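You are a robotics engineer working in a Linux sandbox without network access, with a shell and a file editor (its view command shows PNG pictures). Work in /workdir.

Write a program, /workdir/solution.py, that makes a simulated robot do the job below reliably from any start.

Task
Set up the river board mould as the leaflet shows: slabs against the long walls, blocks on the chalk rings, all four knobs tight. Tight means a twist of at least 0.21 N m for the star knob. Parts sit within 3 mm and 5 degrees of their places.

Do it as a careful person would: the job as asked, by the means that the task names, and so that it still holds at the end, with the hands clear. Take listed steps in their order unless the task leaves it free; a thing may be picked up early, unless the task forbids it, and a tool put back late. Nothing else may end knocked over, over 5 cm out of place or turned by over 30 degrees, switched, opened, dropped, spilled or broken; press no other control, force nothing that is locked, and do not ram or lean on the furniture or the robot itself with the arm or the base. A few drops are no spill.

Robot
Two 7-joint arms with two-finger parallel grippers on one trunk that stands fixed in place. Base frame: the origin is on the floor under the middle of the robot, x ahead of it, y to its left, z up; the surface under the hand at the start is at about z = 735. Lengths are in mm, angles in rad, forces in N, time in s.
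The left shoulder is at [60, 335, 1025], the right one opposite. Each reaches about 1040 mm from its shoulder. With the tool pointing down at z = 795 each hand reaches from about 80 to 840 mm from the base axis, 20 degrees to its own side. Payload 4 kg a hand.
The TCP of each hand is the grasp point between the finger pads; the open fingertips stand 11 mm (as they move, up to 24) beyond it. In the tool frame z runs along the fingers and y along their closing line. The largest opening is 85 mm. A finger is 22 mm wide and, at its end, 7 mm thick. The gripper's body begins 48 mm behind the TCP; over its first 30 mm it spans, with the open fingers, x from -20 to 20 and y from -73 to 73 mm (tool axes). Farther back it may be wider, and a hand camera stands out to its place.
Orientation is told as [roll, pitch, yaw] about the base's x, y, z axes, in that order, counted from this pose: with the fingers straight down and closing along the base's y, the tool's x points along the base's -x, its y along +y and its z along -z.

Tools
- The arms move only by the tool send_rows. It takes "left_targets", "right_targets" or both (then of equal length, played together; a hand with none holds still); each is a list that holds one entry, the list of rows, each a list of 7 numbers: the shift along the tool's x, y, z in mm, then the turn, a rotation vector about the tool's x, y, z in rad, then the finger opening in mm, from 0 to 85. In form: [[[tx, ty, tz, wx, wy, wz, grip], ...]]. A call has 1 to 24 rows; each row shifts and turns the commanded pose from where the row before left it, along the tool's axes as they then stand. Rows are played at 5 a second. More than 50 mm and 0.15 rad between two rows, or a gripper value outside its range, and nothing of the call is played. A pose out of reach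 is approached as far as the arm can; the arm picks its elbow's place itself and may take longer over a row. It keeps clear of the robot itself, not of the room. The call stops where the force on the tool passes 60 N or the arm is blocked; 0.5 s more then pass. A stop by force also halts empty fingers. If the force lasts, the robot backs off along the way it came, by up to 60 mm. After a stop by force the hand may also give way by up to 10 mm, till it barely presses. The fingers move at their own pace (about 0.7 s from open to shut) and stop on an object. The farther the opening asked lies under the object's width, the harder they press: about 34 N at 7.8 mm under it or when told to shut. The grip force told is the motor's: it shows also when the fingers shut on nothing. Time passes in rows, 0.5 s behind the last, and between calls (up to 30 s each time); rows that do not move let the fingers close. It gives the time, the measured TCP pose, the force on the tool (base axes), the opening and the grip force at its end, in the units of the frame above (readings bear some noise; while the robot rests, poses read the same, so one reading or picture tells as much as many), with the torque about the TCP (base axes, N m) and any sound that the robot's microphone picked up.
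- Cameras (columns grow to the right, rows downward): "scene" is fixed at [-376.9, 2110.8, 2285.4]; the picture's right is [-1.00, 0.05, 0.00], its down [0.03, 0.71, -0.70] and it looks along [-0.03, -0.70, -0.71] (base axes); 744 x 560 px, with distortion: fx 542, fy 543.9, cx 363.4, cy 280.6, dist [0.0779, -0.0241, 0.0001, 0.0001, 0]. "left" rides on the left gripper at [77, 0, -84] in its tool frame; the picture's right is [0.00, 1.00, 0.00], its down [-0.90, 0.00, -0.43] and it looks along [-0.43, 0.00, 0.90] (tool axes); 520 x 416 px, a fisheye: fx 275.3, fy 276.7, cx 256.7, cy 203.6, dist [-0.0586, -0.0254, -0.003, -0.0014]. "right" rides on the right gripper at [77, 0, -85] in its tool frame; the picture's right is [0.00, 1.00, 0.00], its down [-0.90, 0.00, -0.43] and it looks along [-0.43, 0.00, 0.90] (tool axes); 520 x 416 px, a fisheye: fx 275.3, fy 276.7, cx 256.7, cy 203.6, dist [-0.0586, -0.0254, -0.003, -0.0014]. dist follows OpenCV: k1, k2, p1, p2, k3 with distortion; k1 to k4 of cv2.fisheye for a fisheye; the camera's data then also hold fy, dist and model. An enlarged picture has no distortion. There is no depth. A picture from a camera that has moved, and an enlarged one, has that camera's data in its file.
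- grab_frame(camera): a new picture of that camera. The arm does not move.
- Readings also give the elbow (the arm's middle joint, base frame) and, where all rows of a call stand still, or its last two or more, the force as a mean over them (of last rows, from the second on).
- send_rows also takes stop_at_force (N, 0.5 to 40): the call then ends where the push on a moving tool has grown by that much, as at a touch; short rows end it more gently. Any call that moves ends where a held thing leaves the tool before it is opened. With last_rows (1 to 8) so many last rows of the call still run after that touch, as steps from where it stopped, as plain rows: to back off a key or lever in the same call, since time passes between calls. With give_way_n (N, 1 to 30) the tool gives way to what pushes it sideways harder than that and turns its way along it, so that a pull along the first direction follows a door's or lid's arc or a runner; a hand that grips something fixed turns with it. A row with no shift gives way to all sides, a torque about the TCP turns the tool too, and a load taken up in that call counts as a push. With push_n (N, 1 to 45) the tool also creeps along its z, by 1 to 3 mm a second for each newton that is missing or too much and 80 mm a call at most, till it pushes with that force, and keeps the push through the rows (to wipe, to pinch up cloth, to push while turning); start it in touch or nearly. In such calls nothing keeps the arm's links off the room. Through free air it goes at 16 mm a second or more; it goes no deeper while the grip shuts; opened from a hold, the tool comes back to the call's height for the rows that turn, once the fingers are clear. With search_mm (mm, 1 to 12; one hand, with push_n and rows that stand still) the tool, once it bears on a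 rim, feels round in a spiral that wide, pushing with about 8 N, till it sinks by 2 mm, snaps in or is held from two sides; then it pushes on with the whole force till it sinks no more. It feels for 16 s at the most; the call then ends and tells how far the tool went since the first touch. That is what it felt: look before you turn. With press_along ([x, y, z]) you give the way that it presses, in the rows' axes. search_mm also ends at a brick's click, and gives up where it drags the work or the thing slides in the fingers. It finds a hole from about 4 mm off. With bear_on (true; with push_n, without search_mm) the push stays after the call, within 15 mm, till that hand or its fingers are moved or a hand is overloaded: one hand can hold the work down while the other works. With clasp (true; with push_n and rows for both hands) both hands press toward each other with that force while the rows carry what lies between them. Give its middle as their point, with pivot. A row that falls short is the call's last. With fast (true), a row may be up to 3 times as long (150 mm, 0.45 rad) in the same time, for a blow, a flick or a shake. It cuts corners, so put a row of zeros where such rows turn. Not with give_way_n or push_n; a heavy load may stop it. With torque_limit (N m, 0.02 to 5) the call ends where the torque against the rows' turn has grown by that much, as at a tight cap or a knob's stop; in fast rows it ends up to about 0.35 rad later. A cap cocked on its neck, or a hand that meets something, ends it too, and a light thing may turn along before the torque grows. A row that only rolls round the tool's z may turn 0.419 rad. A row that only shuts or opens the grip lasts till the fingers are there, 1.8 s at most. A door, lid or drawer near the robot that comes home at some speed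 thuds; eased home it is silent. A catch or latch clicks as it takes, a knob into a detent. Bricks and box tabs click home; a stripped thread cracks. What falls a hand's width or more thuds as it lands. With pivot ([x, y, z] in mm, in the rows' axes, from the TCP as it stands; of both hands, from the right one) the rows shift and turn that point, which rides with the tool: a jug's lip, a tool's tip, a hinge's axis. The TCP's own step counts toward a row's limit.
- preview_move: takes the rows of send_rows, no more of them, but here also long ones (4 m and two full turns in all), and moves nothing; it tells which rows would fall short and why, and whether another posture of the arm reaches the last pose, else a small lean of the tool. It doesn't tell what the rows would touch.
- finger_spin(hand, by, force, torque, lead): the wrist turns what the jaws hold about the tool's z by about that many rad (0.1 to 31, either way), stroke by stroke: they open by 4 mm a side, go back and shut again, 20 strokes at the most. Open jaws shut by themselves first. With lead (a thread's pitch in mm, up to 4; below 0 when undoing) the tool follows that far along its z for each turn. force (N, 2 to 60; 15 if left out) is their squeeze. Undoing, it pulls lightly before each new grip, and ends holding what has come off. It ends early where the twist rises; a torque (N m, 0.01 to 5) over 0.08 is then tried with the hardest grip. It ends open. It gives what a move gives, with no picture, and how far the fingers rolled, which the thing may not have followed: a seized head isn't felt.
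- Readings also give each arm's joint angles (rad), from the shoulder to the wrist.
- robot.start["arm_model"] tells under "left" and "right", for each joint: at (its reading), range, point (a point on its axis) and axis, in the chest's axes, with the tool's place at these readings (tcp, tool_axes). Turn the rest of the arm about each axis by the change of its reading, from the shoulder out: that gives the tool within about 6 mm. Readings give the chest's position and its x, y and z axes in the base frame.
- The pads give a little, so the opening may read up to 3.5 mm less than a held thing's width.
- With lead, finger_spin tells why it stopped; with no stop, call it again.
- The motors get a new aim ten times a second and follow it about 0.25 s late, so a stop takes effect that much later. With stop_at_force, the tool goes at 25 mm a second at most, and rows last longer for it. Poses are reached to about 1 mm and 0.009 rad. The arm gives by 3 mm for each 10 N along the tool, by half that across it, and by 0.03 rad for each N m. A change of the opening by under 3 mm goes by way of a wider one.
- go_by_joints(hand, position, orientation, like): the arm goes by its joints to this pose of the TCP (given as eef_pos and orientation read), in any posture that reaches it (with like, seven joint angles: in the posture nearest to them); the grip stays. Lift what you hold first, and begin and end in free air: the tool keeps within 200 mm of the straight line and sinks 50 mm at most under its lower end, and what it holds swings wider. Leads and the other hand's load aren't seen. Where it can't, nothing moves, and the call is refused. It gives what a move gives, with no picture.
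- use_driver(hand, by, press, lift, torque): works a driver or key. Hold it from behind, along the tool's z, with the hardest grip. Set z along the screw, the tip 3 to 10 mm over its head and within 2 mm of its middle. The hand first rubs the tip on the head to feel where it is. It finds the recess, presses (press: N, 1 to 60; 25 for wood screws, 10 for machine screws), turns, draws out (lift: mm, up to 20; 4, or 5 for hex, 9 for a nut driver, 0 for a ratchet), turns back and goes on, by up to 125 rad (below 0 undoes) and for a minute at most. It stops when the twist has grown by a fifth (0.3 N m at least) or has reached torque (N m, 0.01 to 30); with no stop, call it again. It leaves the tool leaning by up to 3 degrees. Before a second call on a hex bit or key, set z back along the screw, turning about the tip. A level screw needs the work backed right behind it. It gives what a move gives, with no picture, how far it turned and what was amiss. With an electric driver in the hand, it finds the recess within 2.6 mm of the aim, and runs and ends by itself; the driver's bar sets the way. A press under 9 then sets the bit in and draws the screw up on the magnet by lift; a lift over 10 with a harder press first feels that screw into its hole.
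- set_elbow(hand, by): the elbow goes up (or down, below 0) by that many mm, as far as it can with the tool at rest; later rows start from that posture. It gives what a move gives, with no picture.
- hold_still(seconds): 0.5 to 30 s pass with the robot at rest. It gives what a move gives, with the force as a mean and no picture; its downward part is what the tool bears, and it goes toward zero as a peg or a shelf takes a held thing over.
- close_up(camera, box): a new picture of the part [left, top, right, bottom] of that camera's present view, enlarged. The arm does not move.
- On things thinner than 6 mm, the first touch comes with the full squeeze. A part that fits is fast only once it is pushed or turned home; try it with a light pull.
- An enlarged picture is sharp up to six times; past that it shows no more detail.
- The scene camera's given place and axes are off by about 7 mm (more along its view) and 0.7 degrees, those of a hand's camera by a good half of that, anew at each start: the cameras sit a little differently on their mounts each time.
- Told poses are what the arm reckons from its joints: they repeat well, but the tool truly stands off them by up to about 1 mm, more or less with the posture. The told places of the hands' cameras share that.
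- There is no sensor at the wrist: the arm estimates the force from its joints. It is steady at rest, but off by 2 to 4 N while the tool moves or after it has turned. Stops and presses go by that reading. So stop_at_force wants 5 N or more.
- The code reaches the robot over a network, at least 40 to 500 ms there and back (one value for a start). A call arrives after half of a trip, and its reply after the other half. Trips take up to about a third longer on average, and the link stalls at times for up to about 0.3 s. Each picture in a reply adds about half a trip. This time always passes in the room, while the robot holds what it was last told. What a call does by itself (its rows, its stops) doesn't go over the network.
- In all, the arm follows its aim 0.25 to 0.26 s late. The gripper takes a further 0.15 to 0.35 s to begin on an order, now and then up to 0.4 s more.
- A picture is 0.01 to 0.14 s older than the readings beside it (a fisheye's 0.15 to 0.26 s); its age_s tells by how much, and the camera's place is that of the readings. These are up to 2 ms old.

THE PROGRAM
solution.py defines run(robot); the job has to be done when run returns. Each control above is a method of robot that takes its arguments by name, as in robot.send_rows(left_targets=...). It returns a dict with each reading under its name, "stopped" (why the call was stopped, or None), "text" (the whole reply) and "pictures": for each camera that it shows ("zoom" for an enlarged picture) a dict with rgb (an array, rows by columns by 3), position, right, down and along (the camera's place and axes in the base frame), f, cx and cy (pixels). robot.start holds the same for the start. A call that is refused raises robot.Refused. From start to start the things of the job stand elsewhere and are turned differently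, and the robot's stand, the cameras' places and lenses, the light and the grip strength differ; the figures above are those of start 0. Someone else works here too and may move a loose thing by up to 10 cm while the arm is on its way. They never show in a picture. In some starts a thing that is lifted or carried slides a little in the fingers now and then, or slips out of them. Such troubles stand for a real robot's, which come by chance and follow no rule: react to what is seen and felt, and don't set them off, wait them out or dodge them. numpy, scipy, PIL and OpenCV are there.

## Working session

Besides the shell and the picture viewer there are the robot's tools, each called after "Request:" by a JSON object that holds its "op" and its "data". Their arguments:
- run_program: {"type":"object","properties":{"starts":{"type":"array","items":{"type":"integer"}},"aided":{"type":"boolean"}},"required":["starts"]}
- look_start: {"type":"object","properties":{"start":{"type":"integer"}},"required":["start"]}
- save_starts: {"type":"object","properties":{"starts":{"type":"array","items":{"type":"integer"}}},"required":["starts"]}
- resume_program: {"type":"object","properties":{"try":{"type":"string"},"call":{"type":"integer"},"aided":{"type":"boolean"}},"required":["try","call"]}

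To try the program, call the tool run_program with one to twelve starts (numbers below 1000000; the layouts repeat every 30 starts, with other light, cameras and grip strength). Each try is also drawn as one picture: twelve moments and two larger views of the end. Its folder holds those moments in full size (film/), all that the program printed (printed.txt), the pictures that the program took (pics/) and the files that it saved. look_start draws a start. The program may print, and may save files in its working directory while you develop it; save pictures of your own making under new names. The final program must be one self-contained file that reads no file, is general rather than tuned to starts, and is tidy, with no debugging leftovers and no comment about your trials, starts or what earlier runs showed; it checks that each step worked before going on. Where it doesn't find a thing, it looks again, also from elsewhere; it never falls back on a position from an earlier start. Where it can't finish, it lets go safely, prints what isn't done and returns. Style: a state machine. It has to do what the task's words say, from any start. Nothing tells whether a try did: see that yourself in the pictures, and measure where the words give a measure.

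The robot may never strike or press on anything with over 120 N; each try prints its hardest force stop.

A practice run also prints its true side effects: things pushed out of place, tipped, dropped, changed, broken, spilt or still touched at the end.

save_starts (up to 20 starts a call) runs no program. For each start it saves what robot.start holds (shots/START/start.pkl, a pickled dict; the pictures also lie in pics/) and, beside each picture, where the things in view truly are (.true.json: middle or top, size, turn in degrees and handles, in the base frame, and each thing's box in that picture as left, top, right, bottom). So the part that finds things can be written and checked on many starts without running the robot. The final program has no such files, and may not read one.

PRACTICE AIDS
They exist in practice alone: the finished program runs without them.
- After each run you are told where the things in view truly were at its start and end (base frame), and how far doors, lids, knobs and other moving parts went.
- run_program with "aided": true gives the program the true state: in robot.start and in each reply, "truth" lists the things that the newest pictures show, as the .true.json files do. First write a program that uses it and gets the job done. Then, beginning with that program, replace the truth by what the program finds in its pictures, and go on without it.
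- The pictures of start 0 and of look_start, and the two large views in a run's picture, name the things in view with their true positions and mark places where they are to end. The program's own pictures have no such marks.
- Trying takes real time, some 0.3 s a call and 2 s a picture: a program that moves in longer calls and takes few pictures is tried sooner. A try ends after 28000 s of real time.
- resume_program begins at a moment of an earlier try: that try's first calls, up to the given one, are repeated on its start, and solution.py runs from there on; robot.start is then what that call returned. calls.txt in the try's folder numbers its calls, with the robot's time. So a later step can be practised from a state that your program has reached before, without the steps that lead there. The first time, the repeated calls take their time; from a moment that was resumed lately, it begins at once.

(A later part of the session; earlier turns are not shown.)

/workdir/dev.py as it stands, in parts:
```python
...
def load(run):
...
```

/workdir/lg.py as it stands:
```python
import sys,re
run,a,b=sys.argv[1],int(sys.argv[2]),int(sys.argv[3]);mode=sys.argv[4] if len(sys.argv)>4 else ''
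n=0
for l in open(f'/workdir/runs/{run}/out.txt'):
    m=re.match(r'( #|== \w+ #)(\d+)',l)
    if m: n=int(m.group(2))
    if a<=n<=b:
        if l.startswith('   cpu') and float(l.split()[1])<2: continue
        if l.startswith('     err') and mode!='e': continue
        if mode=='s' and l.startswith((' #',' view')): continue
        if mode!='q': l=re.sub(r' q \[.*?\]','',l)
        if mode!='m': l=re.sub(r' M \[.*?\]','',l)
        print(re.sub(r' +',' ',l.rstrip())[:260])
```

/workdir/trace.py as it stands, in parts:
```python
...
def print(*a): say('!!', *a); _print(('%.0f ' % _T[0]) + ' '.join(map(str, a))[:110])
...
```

Request:
{"op": "run_program", "data": {"starts": [120,121,122,123,124,125,126,127,128,129,130,131]}}

```text
start 120: the program ran to its end; ended at 1408 s after 696 calls; force stops 0; side effects: none; picture: runs/021_start120/film.png
truly, at the start (base frame, mm): long mould wall middle [540.0, 125.0, 773.0], turned -180.0 degrees; short mould wall middle [439.0, 223.0, 773.0], turned 0.0 degrees; live-edge walnut slab middle [560.0, -282.0, 764.0], turned 0.0 degrees; clamp bar middle [560.0, 275.0, 758.0], turned 0.0 degrees; long mould wall middle [540.0, 175.0, 773.0], turned -180.0 degrees; short mould wall middle [589.0, 218.0, 773.0], turned 12.0 degrees; live-edge walnut slab middle [560.0, -362.0, 764.0], turned 0.0 degrees; clamp bar middle [560.0, -431.0, 758.0], turned 0.0 degrees; hold-down block middle [450.0, 50.0, 762.0], turned -90.0 degrees; hold-down block middle [446.0, 6.0, 762.0], turned 48.0 degrees; hold-down block middle [450.0, -66.0, 762.0], turned -90.0 degrees; hold-down block middle [450.0, -124.0, 762.0], turned -90.0 degrees; round spirit level middle [341.0, 135.0, 751.0], turned -90.0 degrees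; star knob middle [371.0, 50.0, 763.0], turned 37.0 degrees; star knob middle [388.0, -21.0, 763.0], turned -90.0 degrees; star knob middle [408.0, -139.0, 763.0], turned 176.0 degrees
truly, at the end (base frame, mm): long mould wall middle [512.0, -55.0, 789.0], turned -90.0 degrees; short mould wall middle [582.0, -163.0, 789.0], turned 180.0 degrees; live-edge walnut slab middle [618.0, -54.0, 780.0], turned 90.0 degrees; clamp bar middle [582.0, 0.0, 814.0], turned -1.0 degrees; long mould wall middle [650.0, -55.0, 789.0], turned 90.0 degrees; short mould wall middle [582.0, 53.0, 789.0], turned 0.0 degrees; live-edge walnut slab middle [545.0, -56.0, 780.0], turned -90.0 degrees; clamp bar middle [581.0, -110.0, 814.0], turned 0.0 degrees; hold-down block middle [624.0, 1.0, 800.0], turned -85.0 degrees; hold-down block middle [624.0, -109.0, 800.0], turned 9.0 degrees; hold-down block middle [539.0, -110.0, 800.0], turned -88.0 degrees; hold-down block middle [539.0, 0.0, 800.0], turned -86.0 degrees; round spirit level middle [581.0, -207.0, 772.0], turned -17.0 degrees; star knob middle [649.0, 0.0, 829.0], turned 61.0 degrees; star knob middle [513.0, -110.0, 829.0], turned -67.0 degrees; star knob middle [513.0, 0.0, 829.0], turned -125.0 degrees
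1330 ALIGN: the spirit level cannot be put down as it is held
1335 ALIGN: the spirit level cannot be put down as it is held
1400 The mould is set up.
real 1871 cpu 95 calls 696 pics 172

start 121: the program ran to its end; ended at 1048 s after 512 calls; force stops 0; side effects: none; picture: runs/021_start121/film.png
truly, at the start (base frame, mm): long mould wall middle [490.0, 175.0, 773.0], turned -180.0 degrees; short mould wall middle [360.0, 334.0, 773.0], turned -96.0 degrees; live-edge walnut slab middle [510.0, -232.0, 764.0], turned 0.0 degrees; clamp bar middle [552.0, 331.0, 758.0], turned 161.0 degrees; long mould wall middle [490.0, 225.0, 773.0], turned -180.0 degrees; short mould wall middle [551.0, 273.0, 773.0], turned 0.0 degrees; live-edge walnut slab middle [510.0, -312.0, 764.0], turned 0.0 degrees; clamp bar middle [510.0, -381.0, 758.0], turned 0.0 degrees; hold-down block middle [402.0, 116.0, 762.0], turned -39.0 degrees; hold-down block middle [400.0, 42.0, 762.0], turned -90.0 degrees; hold-down block middle [374.0, -15.0, 762.0], turned -1.0 degrees; hold-down block middle [400.0, -74.0, 762.0], turned -90.0 degrees; round spirit level middle [348.0, -173.0, 760.0], turned 32.0 degrees; star knob middle [317.0, 134.0, 763.0], turned 66.0 degrees; star knob middle [289.0, 1.0, 749.0], turned 110.0 degrees; star knob middle [313.0, -45.0, 763.0], turned 76.0 degrees
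truly, at the end (base frame, mm): long mould wall middle [490.0, 175.0, 773.0], turned -180.0 degrees; short mould wall middle [360.0, 334.0, 773.0], turned -96.0 degrees; live-edge walnut slab middle [510.0, -232.0, 764.0], turned 0.0 degrees; clamp bar middle [552.0, 331.0, 758.0], turned 161.0 degrees; long mould wall middle [490.0, 225.0, 773.0], turned -180.0 degrees; short mould wall middle [551.0, 273.0, 773.0], turned 0.0 degrees; live-edge walnut slab middle [510.0, -312.0, 764.0], turned 0.0 degrees; clamp bar middle [510.0, -381.0, 758.0], turned 0.0 degrees; hold-down block middle [402.0, 116.0, 762.0], turned -39.0 degrees; hold-down block middle [400.0, 42.0, 762.0], turned -90.0 degrees; hold-down block middle [374.0, -15.0, 762.0], turned -1.0 degrees; hold-down block middle [400.0, -74.0, 762.0], turned -90.0 degrees; round spirit level middle [348.0, -173.0, 760.0], turned 32.0 degrees; star knob middle [317.0, 134.0, 763.0], turned 66.0 degrees; star knob middle [289.0, 1.0, 749.0], turned 110.0 degrees; star knob middle [313.0, -45.0, 763.0], turned 76.0 degrees
12 CALIBRATE: a pose was out of reach
46 CALIBRATE: a pose was out of reach
74 CALIBRATE: a pose was out of reach
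104 CALIBRATE: a pose was out of reach
138 CALIBRATE: a pose was out of reach
167 CALIBRATE: a pose was out of reach
197 CALIBRATE: a pose was out of reach
230 CALIBRATE: a pose was out of reach
259 CALIBRATE: a pose was out of reach
290 CALIBRATE: a pose was out of reach
325 CALIBRATE: a pose was out of reach
354 CALIBRATE: a pose was out of reach
385 CALIBRATE: a pose was out of reach
418 CALIBRATE: a pose was out of reach
448 CALIBRATE: a pose was out of reach
479 CALIBRATE: a pose was out of reach
513 CALIBRATE: a pose was out of reach
542 CALIBRATE: a pose was out of reach
573 CALIBRATE: a pose was out of reach
608 CALIBRATE: a pose was out of reach
638 CALIBRATE: a pose was out of reach
668 CALIBRATE: a pose was out of reach
703 CALIBRATE: a pose was out of reach
732 CALIBRATE: a pose was out of reach
763 CALIBRATE: a pose was out of reach
797 CALIBRATE: a pose was out of reach
827 CALIBRATE: a pose was out of reach
859 CALIBRATE: a pose was out of reach
893 CALIBRATE: a pose was out of reach
921 CALIBRATE: a pose was out of reach
951 CALIBRATE: a pose was out of reach
985 CALIBRATE: a pose was out of reach
1014 CALIBRATE: a pose was out of reach
1043 CALIBRATE: a pose was out of reach
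1043 Not done: near long wall, far long wall, right short wall, left short wall, near slab, far slab, near right bl
real 848 cpu 23 calls 512 pics 134

start 122: the program ran to its end; ended at 1969 s after 890 calls; force stops 0; side effects: none; picture: runs/021_start122/film.png
truly, at the start (base frame, mm): long mould wall middle [548.0, 188.0, 773.0], turned 1.0 degrees; short mould wall middle [481.0, 311.0, 773.0], turned 101.0 degrees; live-edge walnut slab middle [610.0, -232.0, 764.0], turned 0.0 degrees; clamp bar middle [610.0, 325.0, 758.0], turned 0.0 degrees; long mould wall middle [590.0, 225.0, 773.0], turned 180.0 degrees; short mould wall middle [651.0, 273.0, 773.0], turned 0.0 degrees; live-edge walnut slab middle [610.0, -312.0, 764.0], turned 0.0 degrees; clamp bar middle [527.0, -428.0, 753.0], turned -49.0 degrees; hold-down block middle [467.0, 137.0, 762.0], turned 82.0 degrees; hold-down block middle [480.0, 71.0, 762.0], turned -6.0 degrees; hold-down block middle [500.0, -16.0, 762.0], turned -90.0 degrees; hold-down block middle [506.0, -62.0, 762.0], turned -69.0 degrees; round spirit level middle [436.0, -213.0, 760.0], turned 143.0 degrees; star knob middle [384.0, 150.0, 749.0], turned -91.0 degrees; star knob middle [415.0, 16.0, 763.0], turned -9.0 degrees; star knob middle [438.0, -37.0, 763.0], turned -90.0 degrees
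truly, at the end (base frame, mm): long mould wall middle [559.0, -7.0, 789.0], turned -91.0 degrees; short mould wall middle [628.0, 103.0, 789.0], turned -179.0 degrees; live-edge walnut slab middle [591.0, -7.0, 780.0], turned -90.0 degrees; clamp bar middle [628.0, 49.0, 814.0], turned 0.0 degrees; long mould wall middle [696.0, -4.0, 789.0], turned 90.0 degrees; short mould wall middle [629.0, -114.0, 789.0], turned 1.0 degrees; live-edge walnut slab middle [664.0, -5.0, 780.0], turned 90.0 degrees; clamp bar middle [628.0, -61.0, 814.0], turned 0.0 degrees; hold-down block middle [670.0, 50.0, 800.0], turned 172.0 degrees; hold-down block middle [586.0, -61.0, 800.0], turned -10.0 degrees; hold-down block middle [670.0, -59.0, 800.0], turned -93.0 degrees; hold-down block middle [586.0, 49.0, 800.0], turned -34.0 degrees; round spirit level middle [627.0, -158.0, 772.0], turned -50.0 degrees; star knob middle [695.0, -60.0, 829.0], turned -124.0 degrees; star knob middle [559.0, 49.0, 829.0], turned 70.0 degrees; star knob middle [559.0, -61.0, 829.0], turned -91.0 degrees
1885 ALIGN: the spirit level cannot be put down as it is held
1889 ALIGN: the spirit level cannot be put down as it is held
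1960 The mould is set up.
real 2381 cpu 152 calls 890 pics 244

start 123: the program ran to its end; ended at 1793 s after 966 calls; force stops 0; side effects: none; picture: runs/021_start123/film.png
truly, at the start (base frame, mm): long mould wall middle [490.0, 175.0, 773.0], turned -180.0 degrees; short mould wall middle [389.0, 273.0, 773.0], turned 0.0 degrees; live-edge walnut slab middle [510.0, -232.0, 764.0], turned 0.0 degrees; clamp bar middle [510.0, 325.0, 758.0], turned 0.0 degrees; long mould wall middle [490.0, 225.0, 773.0], turned -180.0 degrees; short mould wall middle [650.0, 285.0, 770.0], turned -179.0 degrees; live-edge walnut slab middle [510.0, -312.0, 764.0], turned 0.0 degrees; clamp bar middle [510.0, -381.0, 758.0], turned 0.0 degrees; hold-down block middle [400.0, 100.0, 762.0], turned -90.0 degrees; hold-down block middle [400.0, 42.0, 762.0], turned -90.0 degrees; hold-down block middle [400.0, -16.0, 762.0], turned -90.0 degrees; hold-down block middle [400.0, -74.0, 762.0], turned -90.0 degrees; round spirit level middle [373.0, -205.0, 760.0], turned 32.0 degrees; star knob middle [325.0, 117.0, 763.0], turned 179.0 degrees; star knob middle [338.0, 29.0, 763.0], turned -90.0 degrees; star knob middle [338.0, -37.0, 763.0], turned -90.0 degrees
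truly, at the end (base frame, mm): long mould wall middle [599.0, -4.0, 789.0], turned 89.0 degrees; short mould wall middle [532.0, 104.0, 789.0], turned 0.0 degrees; live-edge walnut slab middle [494.0, -3.0, 780.0], turned -91.0 degrees; clamp bar middle [532.0, 51.0, 814.0], turned -1.0 degrees; long mould wall middle [462.0, -4.0, 789.0], turned -91.0 degrees; short mould wall middle [530.0, -112.0, 789.0], turned -180.0 degrees; live-edge walnut slab middle [567.0, -5.0, 780.0], turned 89.0 degrees; clamp bar middle [531.0, -59.0, 814.0], turned -1.0 degrees; hold-down block middle [573.0, -59.0, 800.0], turned -81.0 degrees; hold-down block middle [489.0, -57.0, 800.0], turned -92.0 degrees; round spirit level middle [529.0, -157.0, 772.0], turned 164.0 degrees; star knob middle [598.0, -59.0, 829.0], turned -171.0 degrees; star knob middle [463.0, 52.0, 829.0], turned -92.0 degrees; star knob middle [462.0, -58.0, 829.0], turned -26.0 degrees; star knob middle [599.0, 51.0, 829.0], turned -165.0 degrees; blue work t-shirt middle [679.0, 502.0, 785.0], its own corners (two of the hem, then the upper outer ends) [[636.0, 403.0, 741.0], [654.0, 435.0, 740.0], [719.0, 405.0, 769.0], [704.0, 405.0, 743.0]], the middle of its top edge [700.0, 560.0, 818.0], 12% lying open
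390 ALIGN: the slab cannot be put down as it is held
394 ALIGN: the slab cannot be put down as it is held
877 START_THREAD: the knob's thread did not take
897 START_THREAD: the knob's thread did not take
1714 ALIGN: the spirit level cannot be put down as it is held
1720 ALIGN: the spirit level cannot be put down as it is held
1786 The mould is set up.
real 2349 cpu 116 calls 966 pics 261

start 124: the program ran to its end; ended at 1379 s after 692 calls; force stops 0; side effects: none; picture: runs/021_start124/film.png
truly, at the start (base frame, mm): long mould wall middle [540.0, 275.0, 773.0], turned -180.0 degrees; short mould wall middle [439.0, 373.0, 773.0], turned 0.0 degrees; live-edge walnut slab middle [560.0, -132.0, 764.0], turned 0.0 degrees; clamp bar middle [505.0, 508.0, 750.0], turned 57.0 degrees; long mould wall middle [506.0, 315.0, 773.0], turned -175.0 degrees; short mould wall middle [584.0, 382.0, 773.0], turned -6.0 degrees; live-edge walnut slab middle [560.0, -212.0, 764.0], turned 0.0 degrees; clamp bar middle [560.0, -281.0, 758.0], turned 0.0 degrees; hold-down block middle [465.0, 213.0, 762.0], turned -144.0 degrees; hold-down block middle [450.0, 142.0, 762.0], turned -90.0 degrees; hold-down block middle [434.0, 70.0, 762.0], turned -137.0 degrees; hold-down block middle [450.0, 26.0, 762.0], turned -90.0 degrees; round spirit level middle [377.0, -54.0, 760.0], turned 108.0 degrees; star knob middle [371.0, 252.0, 763.0], turned -176.0 degrees; star knob middle [378.0, 146.0, 763.0], turned 120.0 degrees; star knob middle [378.0, 81.0, 763.0], turned 48.0 degrees
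truly, at the end (base frame, mm): long mould wall middle [514.0, 96.0, 789.0], turned -90.0 degrees; short mould wall middle [583.0, -12.0, 789.0], turned 0.0 degrees; live-edge walnut slab middle [547.0, 96.0, 780.0], turned -90.0 degrees; clamp bar middle [584.0, 151.0, 814.0], turned 0.0 degrees; long mould wall middle [652.0, 95.0, 789.0], turned 90.0 degrees; short mould wall middle [583.0, 203.0, 789.0], turned 0.0 degrees; live-edge walnut slab middle [620.0, 94.0, 780.0], turned 90.0 degrees; clamp bar middle [583.0, 41.0, 814.0], turned 0.0 degrees; hold-down block middle [541.0, 40.0, 800.0], turned -142.0 degrees; hold-down block middle [625.0, 39.0, 800.0], turned -132.0 degrees; hold-down block middle [626.0, 149.0, 800.0], turned -74.0 degrees; round spirit level middle [581.0, -57.0, 772.0], turned -63.0 degrees; star knob middle [651.0, 40.0, 829.0], turned -165.0 degrees; star knob middle [516.0, 151.0, 829.0], turned -163.0 degrees; star knob middle [515.0, 41.0, 829.0], turned 69.0 degrees; star knob middle [652.0, 150.0, 829.0], turned -32.0 degrees
143 PUT_ASIDE: there is no free spot
148 PUT_ASIDE: there is no free spot
149 PUT_ASIDE: there is no free spot
153 PUT_ASIDE: there is no free spot
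154 PUT_ASIDE: there is no free spot
224 CARRY: the arm was stopped on its way
771 GRASP: the arm was stopped on its way
1371 The mould is set up.
real 1836 cpu 90 calls 692 pics 170

start 125: the program ran to its end; ended at 1605 s after 743 calls; force stops 0; side effects: none; picture: runs/021_start125/film.png
truly, at the start (base frame, mm): long mould wall middle [490.0, 175.0, 773.0], turned -180.0 degrees; short mould wall middle [389.0, 273.0, 773.0], turned 0.0 degrees; live-edge walnut slab middle [510.0, -232.0, 764.0], turned 0.0 degrees; clamp bar middle [510.0, 325.0, 758.0], turned 0.0 degrees; long mould wall middle [490.0, 225.0, 773.0], turned -180.0 degrees; short mould wall middle [551.0, 273.0, 773.0], turned 0.0 degrees; live-edge walnut slab middle [510.0, -312.0, 764.0], turned 0.0 degrees; clamp bar middle [510.0, -381.0, 758.0], turned 0.0 degrees; hold-down block middle [411.0, 130.0, 762.0], turned -32.0 degrees; hold-down block middle [386.0, 25.0, 762.0], turned -11.0 degrees; hold-down block middle [396.0, -87.0, 762.0], turned 69.0 degrees; hold-down block middle [386.0, -152.0, 762.0], turned 127.0 degrees; round spirit level middle [355.0, -276.0, 760.0], turned 63.0 degrees; star knob middle [315.0, 139.0, 763.0], turned 76.0 degrees; star knob middle [338.0, 29.0, 763.0], turned -90.0 degrees; star knob middle [307.0, -36.0, 763.0], turned 102.0 degrees
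truly, at the end (base frame, mm): long mould wall middle [598.0, -3.0, 789.0], turned 90.0 degrees; short mould wall middle [531.0, -112.0, 789.0], turned 0.0 degrees; live-edge walnut slab middle [566.0, -3.0, 780.0], turned 90.0 degrees; clamp bar middle [530.0, 51.0, 814.0], turned 0.0 degrees; long mould wall middle [461.0, -5.0, 789.0], turned -91.0 degrees; short mould wall middle [531.0, 104.0, 789.0], turned 1.0 degrees; live-edge walnut slab middle [493.0, -3.0, 780.0], turned -91.0 degrees; clamp bar middle [530.0, -59.0, 814.0], turned 0.0 degrees; hold-down block middle [572.0, -58.0, 800.0], turned -29.0 degrees; hold-down block middle [486.0, -58.0, 800.0], turned -11.0 degrees; round spirit level middle [529.0, -157.0, 772.0], turned -142.0 degrees; star knob middle [597.0, -59.0, 829.0], turned 72.0 degrees; star knob middle [462.0, 51.0, 829.0], turned -100.0 degrees; star knob middle [598.0, 51.0, 829.0], turned 47.0 degrees; star knob middle [461.0, -59.0, 829.0], turned 75.0 degrees; blue work t-shirt middle [679.0, 502.0, 785.0], its own corners (two of the hem, then the upper outer ends) [[636.0, 403.0, 741.0], [654.0, 435.0, 740.0], [719.0, 405.0, 769.0], [704.0, 405.0, 743.0]], the middle of its top edge [700.0, 560.0, 818.0], 12% lying open
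286 GRASP: the fingers did not close on a slab
1597 The mould is set up.
real 2081 cpu 87 calls 743 pics 186

start 126: the program ran to its end; ended at 1621 s after 736 calls; force stops 0; side effects: none; picture: runs/021_start126/film.png
truly, at the start (base frame, mm): long mould wall middle [540.0, 75.0, 773.0], turned -180.0 degrees; short mould wall middle [422.0, 226.0, 773.0], turned 45.0 degrees; live-edge walnut slab middle [560.0, -332.0, 764.0], turned 0.0 degrees; clamp bar middle [605.0, 243.0, 758.0], turned 172.0 degrees; long mould wall middle [540.0, 125.0, 773.0], turned -180.0 degrees; short mould wall middle [601.0, 173.0, 773.0], turned 0.0 degrees; live-edge walnut slab middle [560.0, -412.0, 764.0], turned 0.0 degrees; clamp bar middle [489.0, -536.0, 752.0], turned -51.0 degrees; hold-down block middle [418.0, -7.0, 762.0], turned 112.0 degrees; hold-down block middle [450.0, -58.0, 762.0], turned -90.0 degrees; hold-down block middle [466.0, -123.0, 762.0], turned 15.0 degrees; hold-down block middle [443.0, -217.0, 762.0], turned -78.0 degrees; round spirit level middle [366.0, -284.0, 760.0], turned -56.0 degrees; star knob middle [360.0, -3.0, 763.0], turned 102.0 degrees; star knob middle [388.0, -71.0, 763.0], turned -90.0 degrees; star knob middle [382.0, -174.0, 763.0], turned -78.0 degrees
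truly, at the end (base frame, mm): long mould wall middle [511.0, -105.0, 789.0], turned -90.0 degrees; short mould wall middle [580.0, 3.0, 789.0], turned 180.0 degrees; live-edge walnut slab middle [616.0, -105.0, 780.0], turned 89.0 degrees; clamp bar middle [581.0, -50.0, 814.0], turned 179.0 degrees; long mould wall middle [648.0, -105.0, 789.0], turned 89.0 degrees; short mould wall middle [577.0, -213.0, 789.0], turned 180.0 degrees; live-edge walnut slab middle [543.0, -104.0, 780.0], turned -90.0 degrees; clamp bar middle [579.0, -161.0, 814.0], turned 0.0 degrees; hold-down block middle [623.0, -50.0, 800.0], turned 107.0 degrees; hold-down block middle [621.0, -160.0, 800.0], turned -94.0 degrees; hold-down block middle [538.0, -160.0, 800.0], turned 18.0 degrees; hold-down block middle [538.0, -49.0, 800.0], turned -82.0 degrees; round spirit level middle [577.0, -258.0, 772.0], turned 103.0 degrees; star knob middle [648.0, -51.0, 829.0], turned 114.0 degrees; star knob middle [512.0, -49.0, 829.0], turned -11.0 degrees; star knob middle [647.0, -161.0, 829.0], turned -75.0 degrees
1613 The mould is set up.
real 2081 cpu 102 calls 736 pics 181

start 127: the program ran to its end; ended at 1452 s after 700 calls; force stops 0; side effects: none; picture: runs/021_start127/film.png
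truly, at the start (base frame, mm): long mould wall middle [540.0, 125.0, 773.0], turned -180.0 degrees; short mould wall middle [406.0, 274.0, 773.0], turned -68.0 degrees; live-edge walnut slab middle [560.0, -282.0, 764.0], turned 0.0 degrees; clamp bar middle [560.0, 275.0, 758.0], turned 0.0 degrees; long mould wall middle [540.0, 175.0, 773.0], turned -180.0 degrees; short mould wall middle [601.0, 223.0, 773.0], turned 0.0 degrees; live-edge walnut slab middle [560.0, -362.0, 764.0], turned 0.0 degrees; clamp bar middle [560.0, -431.0, 758.0], turned 0.0 degrees; hold-down block middle [438.0, 55.0, 762.0], turned -11.0 degrees; hold-down block middle [450.0, -8.0, 762.0], turned -90.0 degrees; hold-down block middle [432.0, -99.0, 762.0], turned 123.0 degrees; hold-down block middle [454.0, -169.0, 762.0], turned -40.0 degrees; round spirit level middle [454.0, -216.0, 760.0], turned -91.0 degrees; star knob middle [382.0, 26.0, 763.0], turned -93.0 degrees; star knob middle [385.0, -34.0, 763.0], turned -32.0 degrees; star knob middle [388.0, -87.0, 763.0], turned -90.0 degrees
truly, at the end (base frame, mm): long mould wall middle [646.0, -53.0, 789.0], turned 90.0 degrees; short mould wall middle [578.0, 56.0, 789.0], turned -1.0 degrees; live-edge walnut slab middle [613.0, -54.0, 780.0], turned 90.0 degrees; clamp bar middle [578.0, 3.0, 814.0], turned -1.0 degrees; long mould wall middle [508.0, -51.0, 789.0], turned -91.0 degrees; short mould wall middle [578.0, -160.0, 789.0], turned -1.0 degrees; live-edge walnut slab middle [540.0, -52.0, 780.0], turned -91.0 degrees; clamp bar middle [577.0, -108.0, 814.0], turned -1.0 degrees; hold-down block middle [620.0, -108.0, 800.0], turned -15.0 degrees; hold-down block middle [535.0, -107.0, 800.0], turned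 -94.0 degrees; hold-down block middle [536.0, 3.0, 800.0], turned 122.0 degrees; hold-down block middle [619.0, 1.0, 800.0], turned -80.0 degrees; round spirit level middle [574.0, -205.0, 772.0], turned 123.0 degrees; star knob middle [510.0, 3.0, 829.0], turned -54.0 degrees; star knob middle [646.0, 2.0, 829.0], turned 74.0 degrees; star knob middle [644.0, -108.0, 829.0], turned -56.0 degrees
1444 The mould is set up.
real 1938 cpu 84 calls 700 pics 178

start 128: the program ran to its end; ended at 2318 s after 1151 calls; force stops 0; side effects: none; picture: runs/021_start128/film.png
truly, at the start (base frame, mm): long mould wall middle [640.0, 125.0, 773.0], turned -180.0 degrees; short mould wall middle [539.0, 223.0, 773.0], turned 0.0 degrees; live-edge walnut slab middle [660.0, -282.0, 764.0], turned 0.0 degrees; clamp bar middle [537.0, 325.0, 740.0], turned -177.0 degrees; long mould wall middle [640.0, 175.0, 773.0], turned -180.0 degrees; short mould wall middle [801.0, 214.0, 755.0], turned -84.0 degrees; live-edge walnut slab middle [660.0, -362.0, 764.0], turned 0.0 degrees; clamp bar middle [660.0, -431.0, 758.0], turned 0.0 degrees; hold-down block middle [533.0, 77.0, 762.0], turned -68.0 degrees; hold-down block middle [550.0, -8.0, 762.0], turned -90.0 degrees; hold-down block middle [550.0, -66.0, 762.0], turned -90.0 degrees; hold-down block middle [546.0, -163.0, 762.0], turned 14.0 degrees; round spirit level middle [529.0, -320.0, 760.0], turned -8.0 degrees; star knob middle [461.0, 73.0, 763.0], turned 30.0 degrees; star knob middle [488.0, -21.0, 763.0], turned -90.0 degrees; star knob middle [507.0, -98.0, 763.0], turned -72.0 degrees
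truly, at the end (base frame, mm): long mould wall middle [748.0, -56.0, 789.0], turned 89.0 degrees; short mould wall middle [679.0, 53.0, 789.0], turned -1.0 degrees; live-edge walnut slab middle [642.0, -55.0, 780.0], turned -91.0 degrees; clamp bar middle [681.0, -1.0, 814.0], turned 180.0 degrees; long mould wall middle [610.0, -54.0, 789.0], turned -91.0 degrees; short mould wall middle [678.0, -164.0, 789.0], turned 179.0 degrees; live-edge walnut slab middle [716.0, -57.0, 780.0], turned 89.0 degrees; clamp bar middle [679.0, -111.0, 814.0], turned -1.0 degrees; hold-down block middle [722.0, -1.0, 800.0], turned -64.0 degrees; hold-down block middle [721.0, -113.0, 800.0], turned -93.0 degrees; hold-down block middle [637.0, -109.0, 800.0], turned -84.0 degrees; hold-down block middle [638.0, 1.0, 800.0], turned 14.0 degrees; round spirit level middle [676.0, -208.0, 772.0], turned 156.0 degrees; star knob middle [748.0, -1.0, 829.0], turned 91.0 degrees; star knob middle [612.0, 1.0, 829.0], turned -50.0 degrees; star knob middle [610.0, -109.0, 829.0], turned -56.0 degrees
161 INSERT: the long wall did not go down
1556 CHECK_KNOB: a knob binds before it is down
2310 The mould is set up.
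real 2916 cpu 144 calls 1151 pics 195

start 129: the program ran to its end; ended at 972 s after 512 calls; force stops 0; side effects: none; picture: runs/021_start129/film.png
truly, at the start (base frame, mm): long mould wall middle [540.0, 225.0, 773.0], turned -180.0 degrees; short mould wall middle [439.0, 323.0, 773.0], turned 0.0 degrees; live-edge walnut slab middle [560.0, -182.0, 764.0], turned 0.0 degrees; clamp bar middle [450.0, 422.0, 740.0], turned 2.0 degrees; long mould wall middle [540.0, 275.0, 773.0], turned -180.0 degrees; short mould wall middle [601.0, 323.0, 773.0], turned 0.0 degrees; live-edge walnut slab middle [560.0, -262.0, 764.0], turned 0.0 degrees; clamp bar middle [421.0, -288.0, 758.0], turned 96.0 degrees; hold-down block middle [450.0, 150.0, 762.0], turned -90.0 degrees; hold-down block middle [461.0, 94.0, 762.0], turned 151.0 degrees; hold-down block middle [450.0, 34.0, 762.0], turned -90.0 degrees; hold-down block middle [450.0, -24.0, 762.0], turned -90.0 degrees; round spirit level middle [520.0, -368.0, 751.0], turned 5.0 degrees; star knob middle [388.0, 145.0, 763.0], turned -90.0 degrees; star knob middle [403.0, 63.0, 763.0], turned 140.0 degrees; star knob middle [379.0, -79.0, 763.0], turned 157.0 degrees
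truly, at the end (base frame, mm): long mould wall middle [540.0, 225.0, 773.0], turned -180.0 degrees; short mould wall middle [439.0, 323.0, 773.0], turned 0.0 degrees; live-edge walnut slab middle [560.0, -182.0, 764.0], turned 0.0 degrees; clamp bar middle [450.0, 422.0, 740.0], turned 2.0 degrees; long mould wall middle [540.0, 275.0, 773.0], turned -180.0 degrees; short mould wall middle [601.0, 323.0, 773.0], turned 0.0 degrees; live-edge walnut slab middle [560.0, -262.0, 764.0], turned 0.0 degrees; clamp bar middle [421.0, -288.0, 758.0], turned 96.0 degrees; hold-down block middle [450.0, 150.0, 762.0], turned -90.0 degrees; hold-down block middle [461.0, 94.0, 762.0], turned 151.0 degrees; hold-down block middle [450.0, 34.0, 762.0], turned -90.0 degrees; hold-down block middle [450.0, -24.0, 762.0], turned -90.0 degrees; round spirit level middle [520.0, -368.0, 751.0], turned 5.0 degrees; star knob middle [388.0, 145.0, 763.0], turned -90.0 degrees; star knob middle [403.0, 63.0, 763.0], turned 140.0 degrees; star knob middle [379.0, -79.0, 763.0], turned 157.0 degrees
11 CALIBRATE: a pose was out of reach
43 CALIBRATE: a pose was out of reach
69 CALIBRATE: a pose was out of reach
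98 CALIBRATE: a pose was out of reach
129 CALIBRATE: a pose was out of reach
154 CALIBRATE: a pose was out of reach
181 CALIBRATE: a pose was out of reach
214 CALIBRATE: a pose was out of reach
242 CALIBRATE: a pose was out of reach
270 CALIBRATE: a pose was out of reach
302 CALIBRATE: a pose was out of reach
328 CALIBRATE: a pose was out of reach
357 CALIBRATE: a pose was out of reach
388 CALIBRATE: a pose was out of reach
416 CALIBRATE: a pose was out of reach
444 CALIBRATE: a pose was out of reach
477 CALIBRATE: a pose was out of reach
504 CALIBRATE: a pose was out of reach
532 CALIBRATE: a pose was out of reach
565 CALIBRATE: a pose was out of reach
592 CALIBRATE: a pose was out of reach
618 CALIBRATE: a pose was out of reach
649 CALIBRATE: a pose was out of reach
676 CALIBRATE: a pose was out of reach
704 CALIBRATE: a pose was out of reach
736 CALIBRATE: a pose was out of reach
763 CALIBRATE: a pose was out of reach
791 CALIBRATE: a pose was out of reach
821 CALIBRATE: a pose was out of reach
849 CALIBRATE: a pose was out of reach
879 CALIBRATE: a pose was out of reach
910 CALIBRATE: a pose was out of reach
938 CALIBRATE: a pose was out of reach
967 CALIBRATE: a pose was out of reach
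967 Not done: near long wall, far long wall, right short wall, left short wall, near slab, far slab, near right bl
real 788 cpu 22 calls 512 pics 134

start 130: the program ran to its end; ended at 721 s after 354 calls; force stops 0; side effects: none; picture: runs/021_start130/film.png
truly, at the start (base frame, mm): long mould wall middle [490.0, 275.0, 773.0], turned -180.0 degrees; short mould wall middle [389.0, 373.0, 773.0], turned 0.0 degrees; live-edge walnut slab middle [510.0, -132.0, 764.0], turned 0.0 degrees; clamp bar middle [426.0, 471.0, 740.0], turned -6.0 degrees; long mould wall middle [510.0, 320.0, 773.0], turned -173.0 degrees; short mould wall middle [551.0, 373.0, 773.0], turned 0.0 degrees; live-edge walnut slab middle [510.0, -212.0, 764.0], turned 0.0 degrees; clamp bar middle [510.0, -281.0, 758.0], turned 0.0 degrees; hold-down block middle [416.0, 187.0, 762.0], turned 143.0 degrees; hold-down block middle [400.0, 142.0, 762.0], turned -90.0 degrees; hold-down block middle [400.0, 84.0, 762.0], turned -90.0 degrees; hold-down block middle [369.0, 8.0, 762.0], turned -148.0 degrees; round spirit level middle [338.0, -49.0, 760.0], turned 25.0 degrees; star knob middle [326.0, 199.0, 763.0], turned -90.0 degrees; star knob middle [338.0, 129.0, 763.0], turned -90.0 degrees; star knob middle [316.0, 45.0, 763.0], turned -176.0 degrees
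truly, at the end (base frame, mm): long mould wall middle [599.0, 96.0, 789.0], turned 90.0 degrees; short mould wall middle [530.0, -13.0, 789.0], turned 1.0 degrees; live-edge walnut slab middle [493.0, 96.0, 780.0], turned -90.0 degrees; clamp bar middle [426.0, 471.0, 740.0], turned -6.0 degrees; long mould wall middle [461.0, 94.0, 789.0], turned -90.0 degrees; short mould wall middle [529.0, 203.0, 789.0], turned 0.0 degrees; live-edge walnut slab middle [566.0, 95.0, 780.0], turned 90.0 degrees; clamp bar middle [510.0, -281.0, 758.0], turned 0.0 degrees; hold-down block middle [433.0, 184.0, 762.0], turned 131.0 degrees; hold-down block middle [573.0, 150.0, 800.0], turned -99.0 degrees; hold-down block middle [488.0, 151.0, 800.0], turned -100.0 degrees; hold-down block middle [488.0, 40.0, 800.0], turned 132.0 degrees; round spirit level middle [338.0, -49.0, 760.0], turned 25.0 degrees; star knob middle [326.0, 199.0, 763.0], turned -90.0 degrees; star knob middle [338.0, 129.0, 763.0], turned -90.0 degrees; star knob middle [316.0, 45.0, 763.0], turned -176.0 degrees
360 ALIGN: the slab cannot be put down as it is held
364 ALIGN: the slab cannot be put down as it is held
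398 CARRY: the arm was stopped on its way
637 CHOOSE: no hand can get at a block
646 CHOOSE: no hand can get at a block
652 CHOOSE: no hand can get at a block
660 CHOOSE: no hand can get at a block
666 CHOOSE: no hand can get at a block
673 CHOOSE: no hand can get at a block
680 CHOOSE: no hand can get at a block
687 CHOOSE: no hand can get at a block
694 CHOOSE: no hand can get at a block
702 CHOOSE: no hand can get at a block
709 CHOOSE: no hand can get at a block
716 Not done: far right block, right clamp bar, left clamp bar, near right knob, near left knob, far right knob, f
real 976 cpu 138 calls 354 pics 113

start 131: the program ran to its end; ended at 1648 s after 768 calls; force stops 0; side effects: none; picture: runs/021_start131/film.png
truly, at the start (base frame, mm): long mould wall middle [540.0, 125.0, 773.0], turned -180.0 degrees; short mould wall middle [439.0, 223.0, 773.0], turned 0.0 degrees; live-edge walnut slab middle [560.0, -282.0, 764.0], turned 0.0 degrees; clamp bar middle [402.0, 316.0, 755.0], turned 138.0 degrees; long mould wall middle [564.0, 183.0, 773.0], turned 178.0 degrees; short mould wall middle [601.0, 223.0, 773.0], turned 0.0 degrees; live-edge walnut slab middle [560.0, -362.0, 764.0], turned 0.0 degrees; clamp bar middle [501.0, -491.0, 752.0], turned -128.0 degrees; hold-down block middle [439.0, 47.0, 762.0], turned -178.0 degrees; hold-down block middle [450.0, -8.0, 762.0], turned -90.0 degrees; hold-down block middle [448.0, -48.0, 762.0], turned -9.0 degrees; hold-down block middle [459.0, -115.0, 762.0], turned -83.0 degrees; round spirit level middle [402.0, -290.0, 760.0], turned 58.0 degrees; star knob middle [388.0, 45.0, 763.0], turned -90.0 degrees; star knob middle [336.0, -38.0, 748.0], turned -32.0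 degrees; star knob middle [359.0, -180.0, 763.0], turned -160.0 degrees
truly, at the end (base frame, mm): long mould wall middle [649.0, -53.0, 789.0], turned 90.0 degrees; short mould wall middle [580.0, -161.0, 789.0], turned -180.0 degrees; live-edge walnut slab middle [544.0, -54.0, 780.0], turned -91.0 degrees; clamp bar middle [581.0, 0.0, 814.0], turned 180.0 degrees; long mould wall middle [512.0, -53.0, 789.0], turned -91.0 degrees; short mould wall middle [581.0, 54.0, 789.0], turned 0.0 degrees; live-edge walnut slab middle [616.0, -53.0, 780.0], turned 90.0 degrees; clamp bar middle [581.0, -109.0, 814.0], turned 0.0 degrees; hold-down block middle [539.0, 2.0, 800.0], turned 175.0 degrees; hold-down block middle [623.0, 1.0, 800.0], turned -90.0 degrees; hold-down block middle [622.0, -109.0, 800.0], turned 84.0 degrees; hold-down block middle [538.0, -109.0, 800.0], turned -83.0 degrees; round spirit level middle [578.0, -206.0, 772.0], turned -156.0 degrees; star knob middle [512.0, 1.0, 829.0], turned -2.0 degrees; star knob middle [648.0, 1.0, 829.0], turned -125.0 degrees; star knob middle [511.0, -109.0, 829.0], turned -120.0 degrees
449 ALIGN: the slab cannot be put down as it is held
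458 ALIGN: the slab cannot be put down as it is held
1640 The mould is set up.
real 2081 cpu 99 calls 768 pics 189
```

View /workdir/runs/021_start124/film.png

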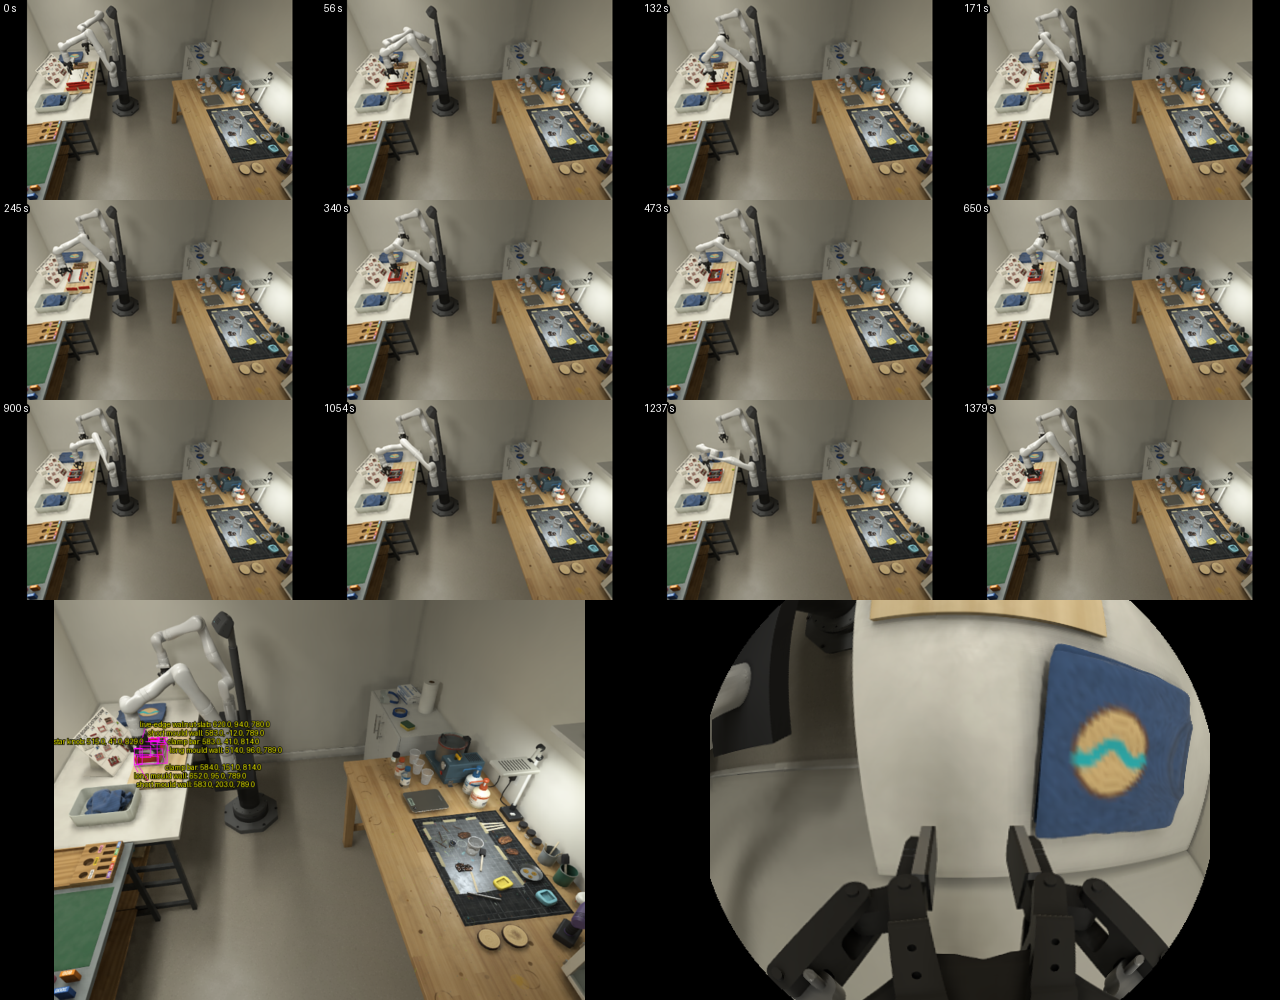

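```bash
cd /workdir; python lg.py 021_start121 0 16 q | cut -c1-330; python lg.py 021_start129 0 6 q | cut -c1-330; grep -m2 "out of reach" runs/021_start121/out.txt | cut -c150-600
```

```text
 #0 0.0 __init__<__init__ l [477.9, 259.6, 1066.4] [-0.002, 0.002, 0.0] F [0.0, 0.0, 0.0] gap 85.2 0.1 q [ 2.45 -0.78 1.45 1.5 0.78 1.71 2.24]
 #0 0.0 __init__<__init__ r [485.1, -245.6, 1074.0] [0.0, -0.002, 0.0] F [0.0, 0.0, 0.0] gap 85.2 0.0 q [-0.51 0.53 -1.19 1.4 0.49 1.54 2.5 ]
 view 0 __init__<<module> l fisheye
 view 1 __init__<<module> r fisheye
== FIND_PLATE #0 t 0
== CALIBRATE #0 t 0
 #1 3.0 raise_elbow<travel r [485.0, -245.7, 1074.1] [0.0, -0.002, 0.0] F [-1.8, -0.5, -1.1] gap 85.2 0.0 q [-0.04 0.31 -0.34 1.41 0.1 1.43 2.85] right hand out of reach, approached as far as the arm can: row 1
 #2 6.1 go<travel r [479.2, -470.5, 999.9] [-0.002, -0.002, -1.573] F [-6.2, -0.1, 2.4] gap 85.2 0.2 q [-0.26 0.36 0.1 1.57 -0.03 1.22 1.93]
 #3 8.9 raise_elbow<travel l [478.2, 259.3, 1066.6] [-0.002, 0.0, 0.0] F [1.4, 0.5, 0.5] gap 85.2 0.1 q [ 2.72 -0.33 2.4 1.49 0.22 1.41 2.81] left hand out of reach, approached as far as the arm can: row 1
 #4 11.5 go<travel l [498.8, 43.3, 950.2] [0.0, 0.0, 0.534] F [-0.3, -0.6, -0.1] gap 85.2 0.0 q [ 3.06 -1.04 1.63 1.39 1.04 1.61 1.3 ] left hand out of reach, approached as far as the arm can: row 7 (row 7: joint 1 at its end (1 is at the shoulder); short by 1
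!! CALIBRATE: a pose was out of reach
 plate [525. -5. 769.] yaw 0.0 up [ 0. 0. 100.]
== RECOVER #4 t 12
 #5 12.5 grip<recover l [498.6, 43.4, 950.5] [0.0, -0.002, 0.532] F [-0.2, -0.5, 0.3] gap 85.2 0.1 q [ 3.06 -1.04 1.63 1.39 1.04 1.61 1.3 ]
 #6 13.8 go<rise l [498.6, 43.4, 950.4] [0.002, -0.002, 0.532] F [-0.2, -0.5, 0.4] gap 85.2 0.0 q [ 3.06 -1.04 1.63 1.39 1.04 1.61 1.3 ]
== FIND_PLATE #6 t 14
 #7 14.9 raise_elbow<travel l [498.7, 43.3, 950.6] [0.0, -0.002, 0.532] F [0.0, -0.4, -0.2] gap 85.2 0.1 q [ 3.06 -1.03 1.65 1.39 1.03 1.6 1.31] left hand out of reach, approached as far as the arm can: row 1
 #8 17.0 go<travel l [419.8, 120.3, 1020.5] [0.0, 0.002, 0.0] F [0.7, 0.4, -0.7] gap 85.2 0.0 q [ 2.81 -0.94 1.34 1.63 0.92 1.72 1.71]
 view 2 look_from<find_plate l fisheye
 #10 19.9 raise_elbow<travel l [420.1, 119.9, 1020.6] [-0.002, 0.002, 0.001] F [0.7, 0.3, 0.9] gap 85.2 0.1 q [ 2.96 -0.39 2.2 1.63 0.33 1.29 2.33] left hand out of reach, approached as far as the arm can: row 1
 #11 24.2 go<travel l [520.2, 119.4, 1020.8] [0.001, -0.002, 2.091] F [-1.4, 0.7, -1.2] gap 85.2 0.1 q [ 3.02 -0.63 2.2 1.31 0.5 1.45 0.26]
 view 3 look_from<find_plate l fisheye
 #13 27.1 go<travel l [479.3, 470.8, 999.3] [-0.003, 0.003, 1.574] F [-0.6, 0.7, -2.5] gap 85.2 0.1 q [ 2.03 -0.61 1.91 1.6 0.58 1.35 1.38]
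 #14 30.7 go<travel r [419.8, -120.5, 1019.2] [0.0, 0.0, 0.0] F [-1.8, 0.2, 0.0] gap 85.2 0.1 q [ 0.21 0.32 -0.42 1.6 0.14 1.25 2.48]
 view 4 look_from<find_plate r fisheye
 #16 35.4 go<travel r [520.0, -119.7, 1019.9] [-0.002, -0.002, -2.096] F [-7.3, -0.3, 2.8] gap 85.2 0.1 q [ 0.45 0.49 0.05 1.29 -0.02 1.36 0.64]
 view 5 look_from<find_plate r fisheye
 #0 0.0 __init__<__init__ l [478.3, 258.4, 1034.9] [0.0, -0.002, 0.002] F [0.0, 0.0, 0.0] gap 85.2 0.1 q [ 2.45 -0.83 1.45 1.57 0.83 1.65 2.18]
 #0 0.0 __init__<__init__ r [486.5, -242.3, 1059.7] [0.0, -0.002, 0.0] F [0.0, 0.0, 0.0] gap 85.2 0.0 q [-0.49 0.53 -1.16 1.42 0.49 1.49 2.49]
 view 0 __init__<<module> l fisheye
 view 1 __init__<<module> r fisheye
== FIND_PLATE #0 t 0
== CALIBRATE #0 t 0
 #1 3.0 raise_elbow<travel r [486.5, -242.4, 1059.8] [0.0, -0.002, 0.0] F [2.0, -0.5, 0.2] gap 85.2 0.1 q [ 0.02 0.32 -0.26 1.44 0.08 1.39 2.87] right hand out of reach, approached as far as the arm can: row 1
 #2 5.9 go<travel r [479.8, -470.2, 1000.3] [-0.002, 0.002, -1.571] F [0.2, 0.4, -1.1] gap 85.2 0.1 q [-0.21 0.36 0.16 1.57 -0.06 1.22 1.96]
 #3 8.3 raise_elbow<travel l [478.4, 258.2, 1035.1] [0.0, -0.002, 0.002] F [0.4, 0.0, -0.2] gap 85.2 0.0 q [ 2.66 -0.38 2.29 1.57 0.29 1.33 2.73] left hand out of reach, approached as far as the arm can: row 1
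 #4 11.1 go<travel l [545.2, 54.3, 929.5] [0.0, 0.003, 0.614] F [1.3, 1.4, -0.4] gap 85.2 0.1 q [ 3.06 -1.13 1.63 1.28 1.13 1.64 1.32] left hand out of reach, approached as far as the arm can: row 6 (row 6: joint 1 at its end (1 is at the shoulder); short by 1
!! CALIBRATE: a pose was out of reach
 plate [575. 45. 769.] yaw 0.0 up [ 0. 0. 100.]
== RECOVER #4 t 11
 #5 11.8 grip<recover l [545.1, 54.4, 929.8] [0.0, 0.002, 0.614] F [1.0, 1.4, -0.1] gap 85.2 0.1 q [ 3.06 -1.13 1.63 1.28 1.12 1.64 1.32]
 #6 13.0 go<rise l [545.1, 54.4, 929.8] [0.0, 0.003, 0.614] F [1.2, 1.3, -0.1] gap 85.2 0.1 q [ 3.06 -1.13 1.63 1.28 1.12 1.64 1.32]
== FIND_PLATE #6 t 13
1.41  0.1   1.43  2.85] right hand out of reach, approached as far as the arm can: row 1
9  0.22  1.41  2.81] left hand out of reach, approached as far as the arm can: row 1
```

```bash
cd /workdir; python - <<'E'
import pickle,numpy as np
np.set_printoptions(precision=2,suppress=True,linewidth=200)
d=pickle.load(open('shots/0/start.pkl','rb'))
m=d['arm_model']
for h in m:
    if h in('left','right'):
        x=m[h]; print(h,[ (j['range'],np.round(j['axis'],2).tolist()) for j in x['joints']] if 'joints' in x else x)
for s in range(40):
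    d=pickle.load(open(f'shots/{s}/start.pkl','rb'))
    l,r=np.array(d['left_joint angles']),np.array(d['right_joint angles'])
    if l[1]<0.1 or r[1]<0.1 or abs(l[4])>1.2 or abs(r[4])>1.2 or min(l[3],r[3],l[5],r[5])<0.5: print(s,l,r)
E
for s in 120 122 123 124 125 126 127 128 130 131; do head -2 runs/021_start$s/out.txt | sed 's/.* q //' | tr '\n' ' '; echo; done
```

```text
left {'at': [-0.01309, 0.29636, -0.5983, 1.51163, 0.1679, 1.38544, 2.54486], 'range': [[-3.05433, 3.05433], [-2.19911, 2.19911], [-3.05433, 3.05433], [0.03491, 2.53073], [-3.05433, 3.05433], [-2.04204, 2.04204], [-3.05433, 3.05433]], 'point': [[60.0, 330.0, -128.4], [59.9, 335.4, 0.0], [121.3, 342.6, 201.2], [179.4, 338.1, 403.5], [345.6, 217.8, 366.1], [431.6, 159.2, 346.5], [431.5, 159.0, 179.1]], 'axis': [[0.0, 0.0, -1.0], [-0.0132, 0.9999, 0.0], [0.2921, 0.0038, 0.9564], [0.5278, 0.8333, -0.1645], [0.8135, -0.5516, -0.1844], [0.5612, 0.8277, -0.0003], [-0.0002, -0.0002, -1.0]], 'slides': [False, False, False, False, False, False, False], 'tcp': [431.5, 159.0, 37.0], 'tool_axes': [[-1.0, -0.0009, 0.0002], [-0.0009, 1.0, -0.0002], [-0.0002, -0.0002, -1.0]]}
right {'at': [-0.56217, 0.37437, -1.26362, 1.56573, 0.35971, 1.46416, 2.42025], 'range': [[-3.05433, 3.05433], [-2.19911, 2.19911], [-3.05433, 3.05433], [0.03491, 2.53073], [-3.05433, 3.05433], [-2.04204, 2.04204], [-3.05433, 3.05433]], 'point': [[60.0, -330.0, -128.4], [57.1, -334.5, 0.0], [118.8, -381.0, 195.8], [180.2, -417.3, 393.8], [332.3, -276.1, 374.0], [411.4, -206.5, 362.8], [411.5, -206.5, 195.3]], 'axis': [[0.0, 0.0, 1.0], [0.5331, 0.8461, 0.0], [-0.3094, 0.195, -0.9307], [-0.5894, 0.7288, 0.3486], [-0.7478, -0.6554, 0.1059], [-0.6592, 0.7519, -0.0015], [-0.0013, 0.0008, 1.0]], 'slides': [False, False, False, False, False, False,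 False], 'tcp': [411.7, -206.6, 53.3], 'tool_axes': [[-1.0, 0.0015, -0.0013], [0.0015, 1.0, -0.0008], [0.0013, -0.0008, -1.0]]}
[ 0.16  0.31 -0.45  1.38  0.14  1.47  2.54]  [-0.34  0.56 -1.02  1.44  0.48  1.4   2.45]  
[-0.15  0.46 -0.67  1.41  0.29  1.37  2.62]  [-0.15  0.53 -0.81  1.32  0.38  1.45  2.51]  
[-0.06  0.32 -0.7   1.46  0.21  1.44  2.5 ]  [-0.35  0.58 -1.01  1.49  0.5   1.34  2.44]  
[ 0.56  0.5   0.97  1.52 -0.42  1.34 -2.69]  [ 0.61  0.29 -0.15  1.57  0.04  1.29  2.37]  
[-0.18  0.45 -0.68  1.43  0.29  1.36  2.62]  [-0.68  0.63 -1.41  1.53  0.62  1.51  2.4 ]  
[ 0.13  0.34 -0.53  1.37  0.17  1.48  2.49]  [ 0.69  0.62  1.42  1.59 -0.62  1.47 -2.37]  
[-0.06  0.53 -0.69  1.32  0.33  1.41  2.53]  [-0.49  0.55 -1.18  1.4   0.5   1.52  2.48]  
[ 0.1   0.34 -0.53  1.46  0.17  1.39  2.5 ]  [-0.39  0.58 -1.08  1.46  0.51  1.4   2.44]  
[-0.47  0.3  -0.77  1.48  0.21  1.45  2.83]  [ 0.65  0.29 -0.13  1.45  0.04  1.4   2.36]  
[ 0.03  0.3  -0.55  1.51  0.16  1.38  2.55]  [-0.6   0.57 -1.28  1.51  0.55  1.47  2.45]  
```

```bash
cd /workdir; cat > solution.py <<'E'
import numpy as np
def run(robot):
    for pos,ori in (([400,400,1060],[0,0,0]),([300,330,1060],[0,0,0]),([480,260,1066],[0,0,0])):
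        try:
            r=robot.go_by_joints(hand='left',position=pos,orientation=ori,like=[0,0.3,0,1.6,0,1.2,2.6])
            print(r['time'],r['left_eef_pos'],r['left_joint angles'],r['stopped'],r['text'][-150:] if r['stopped'] else '');break
        except robot.Refused as e: print('refused',e)
E
```

```text
(no output)
```

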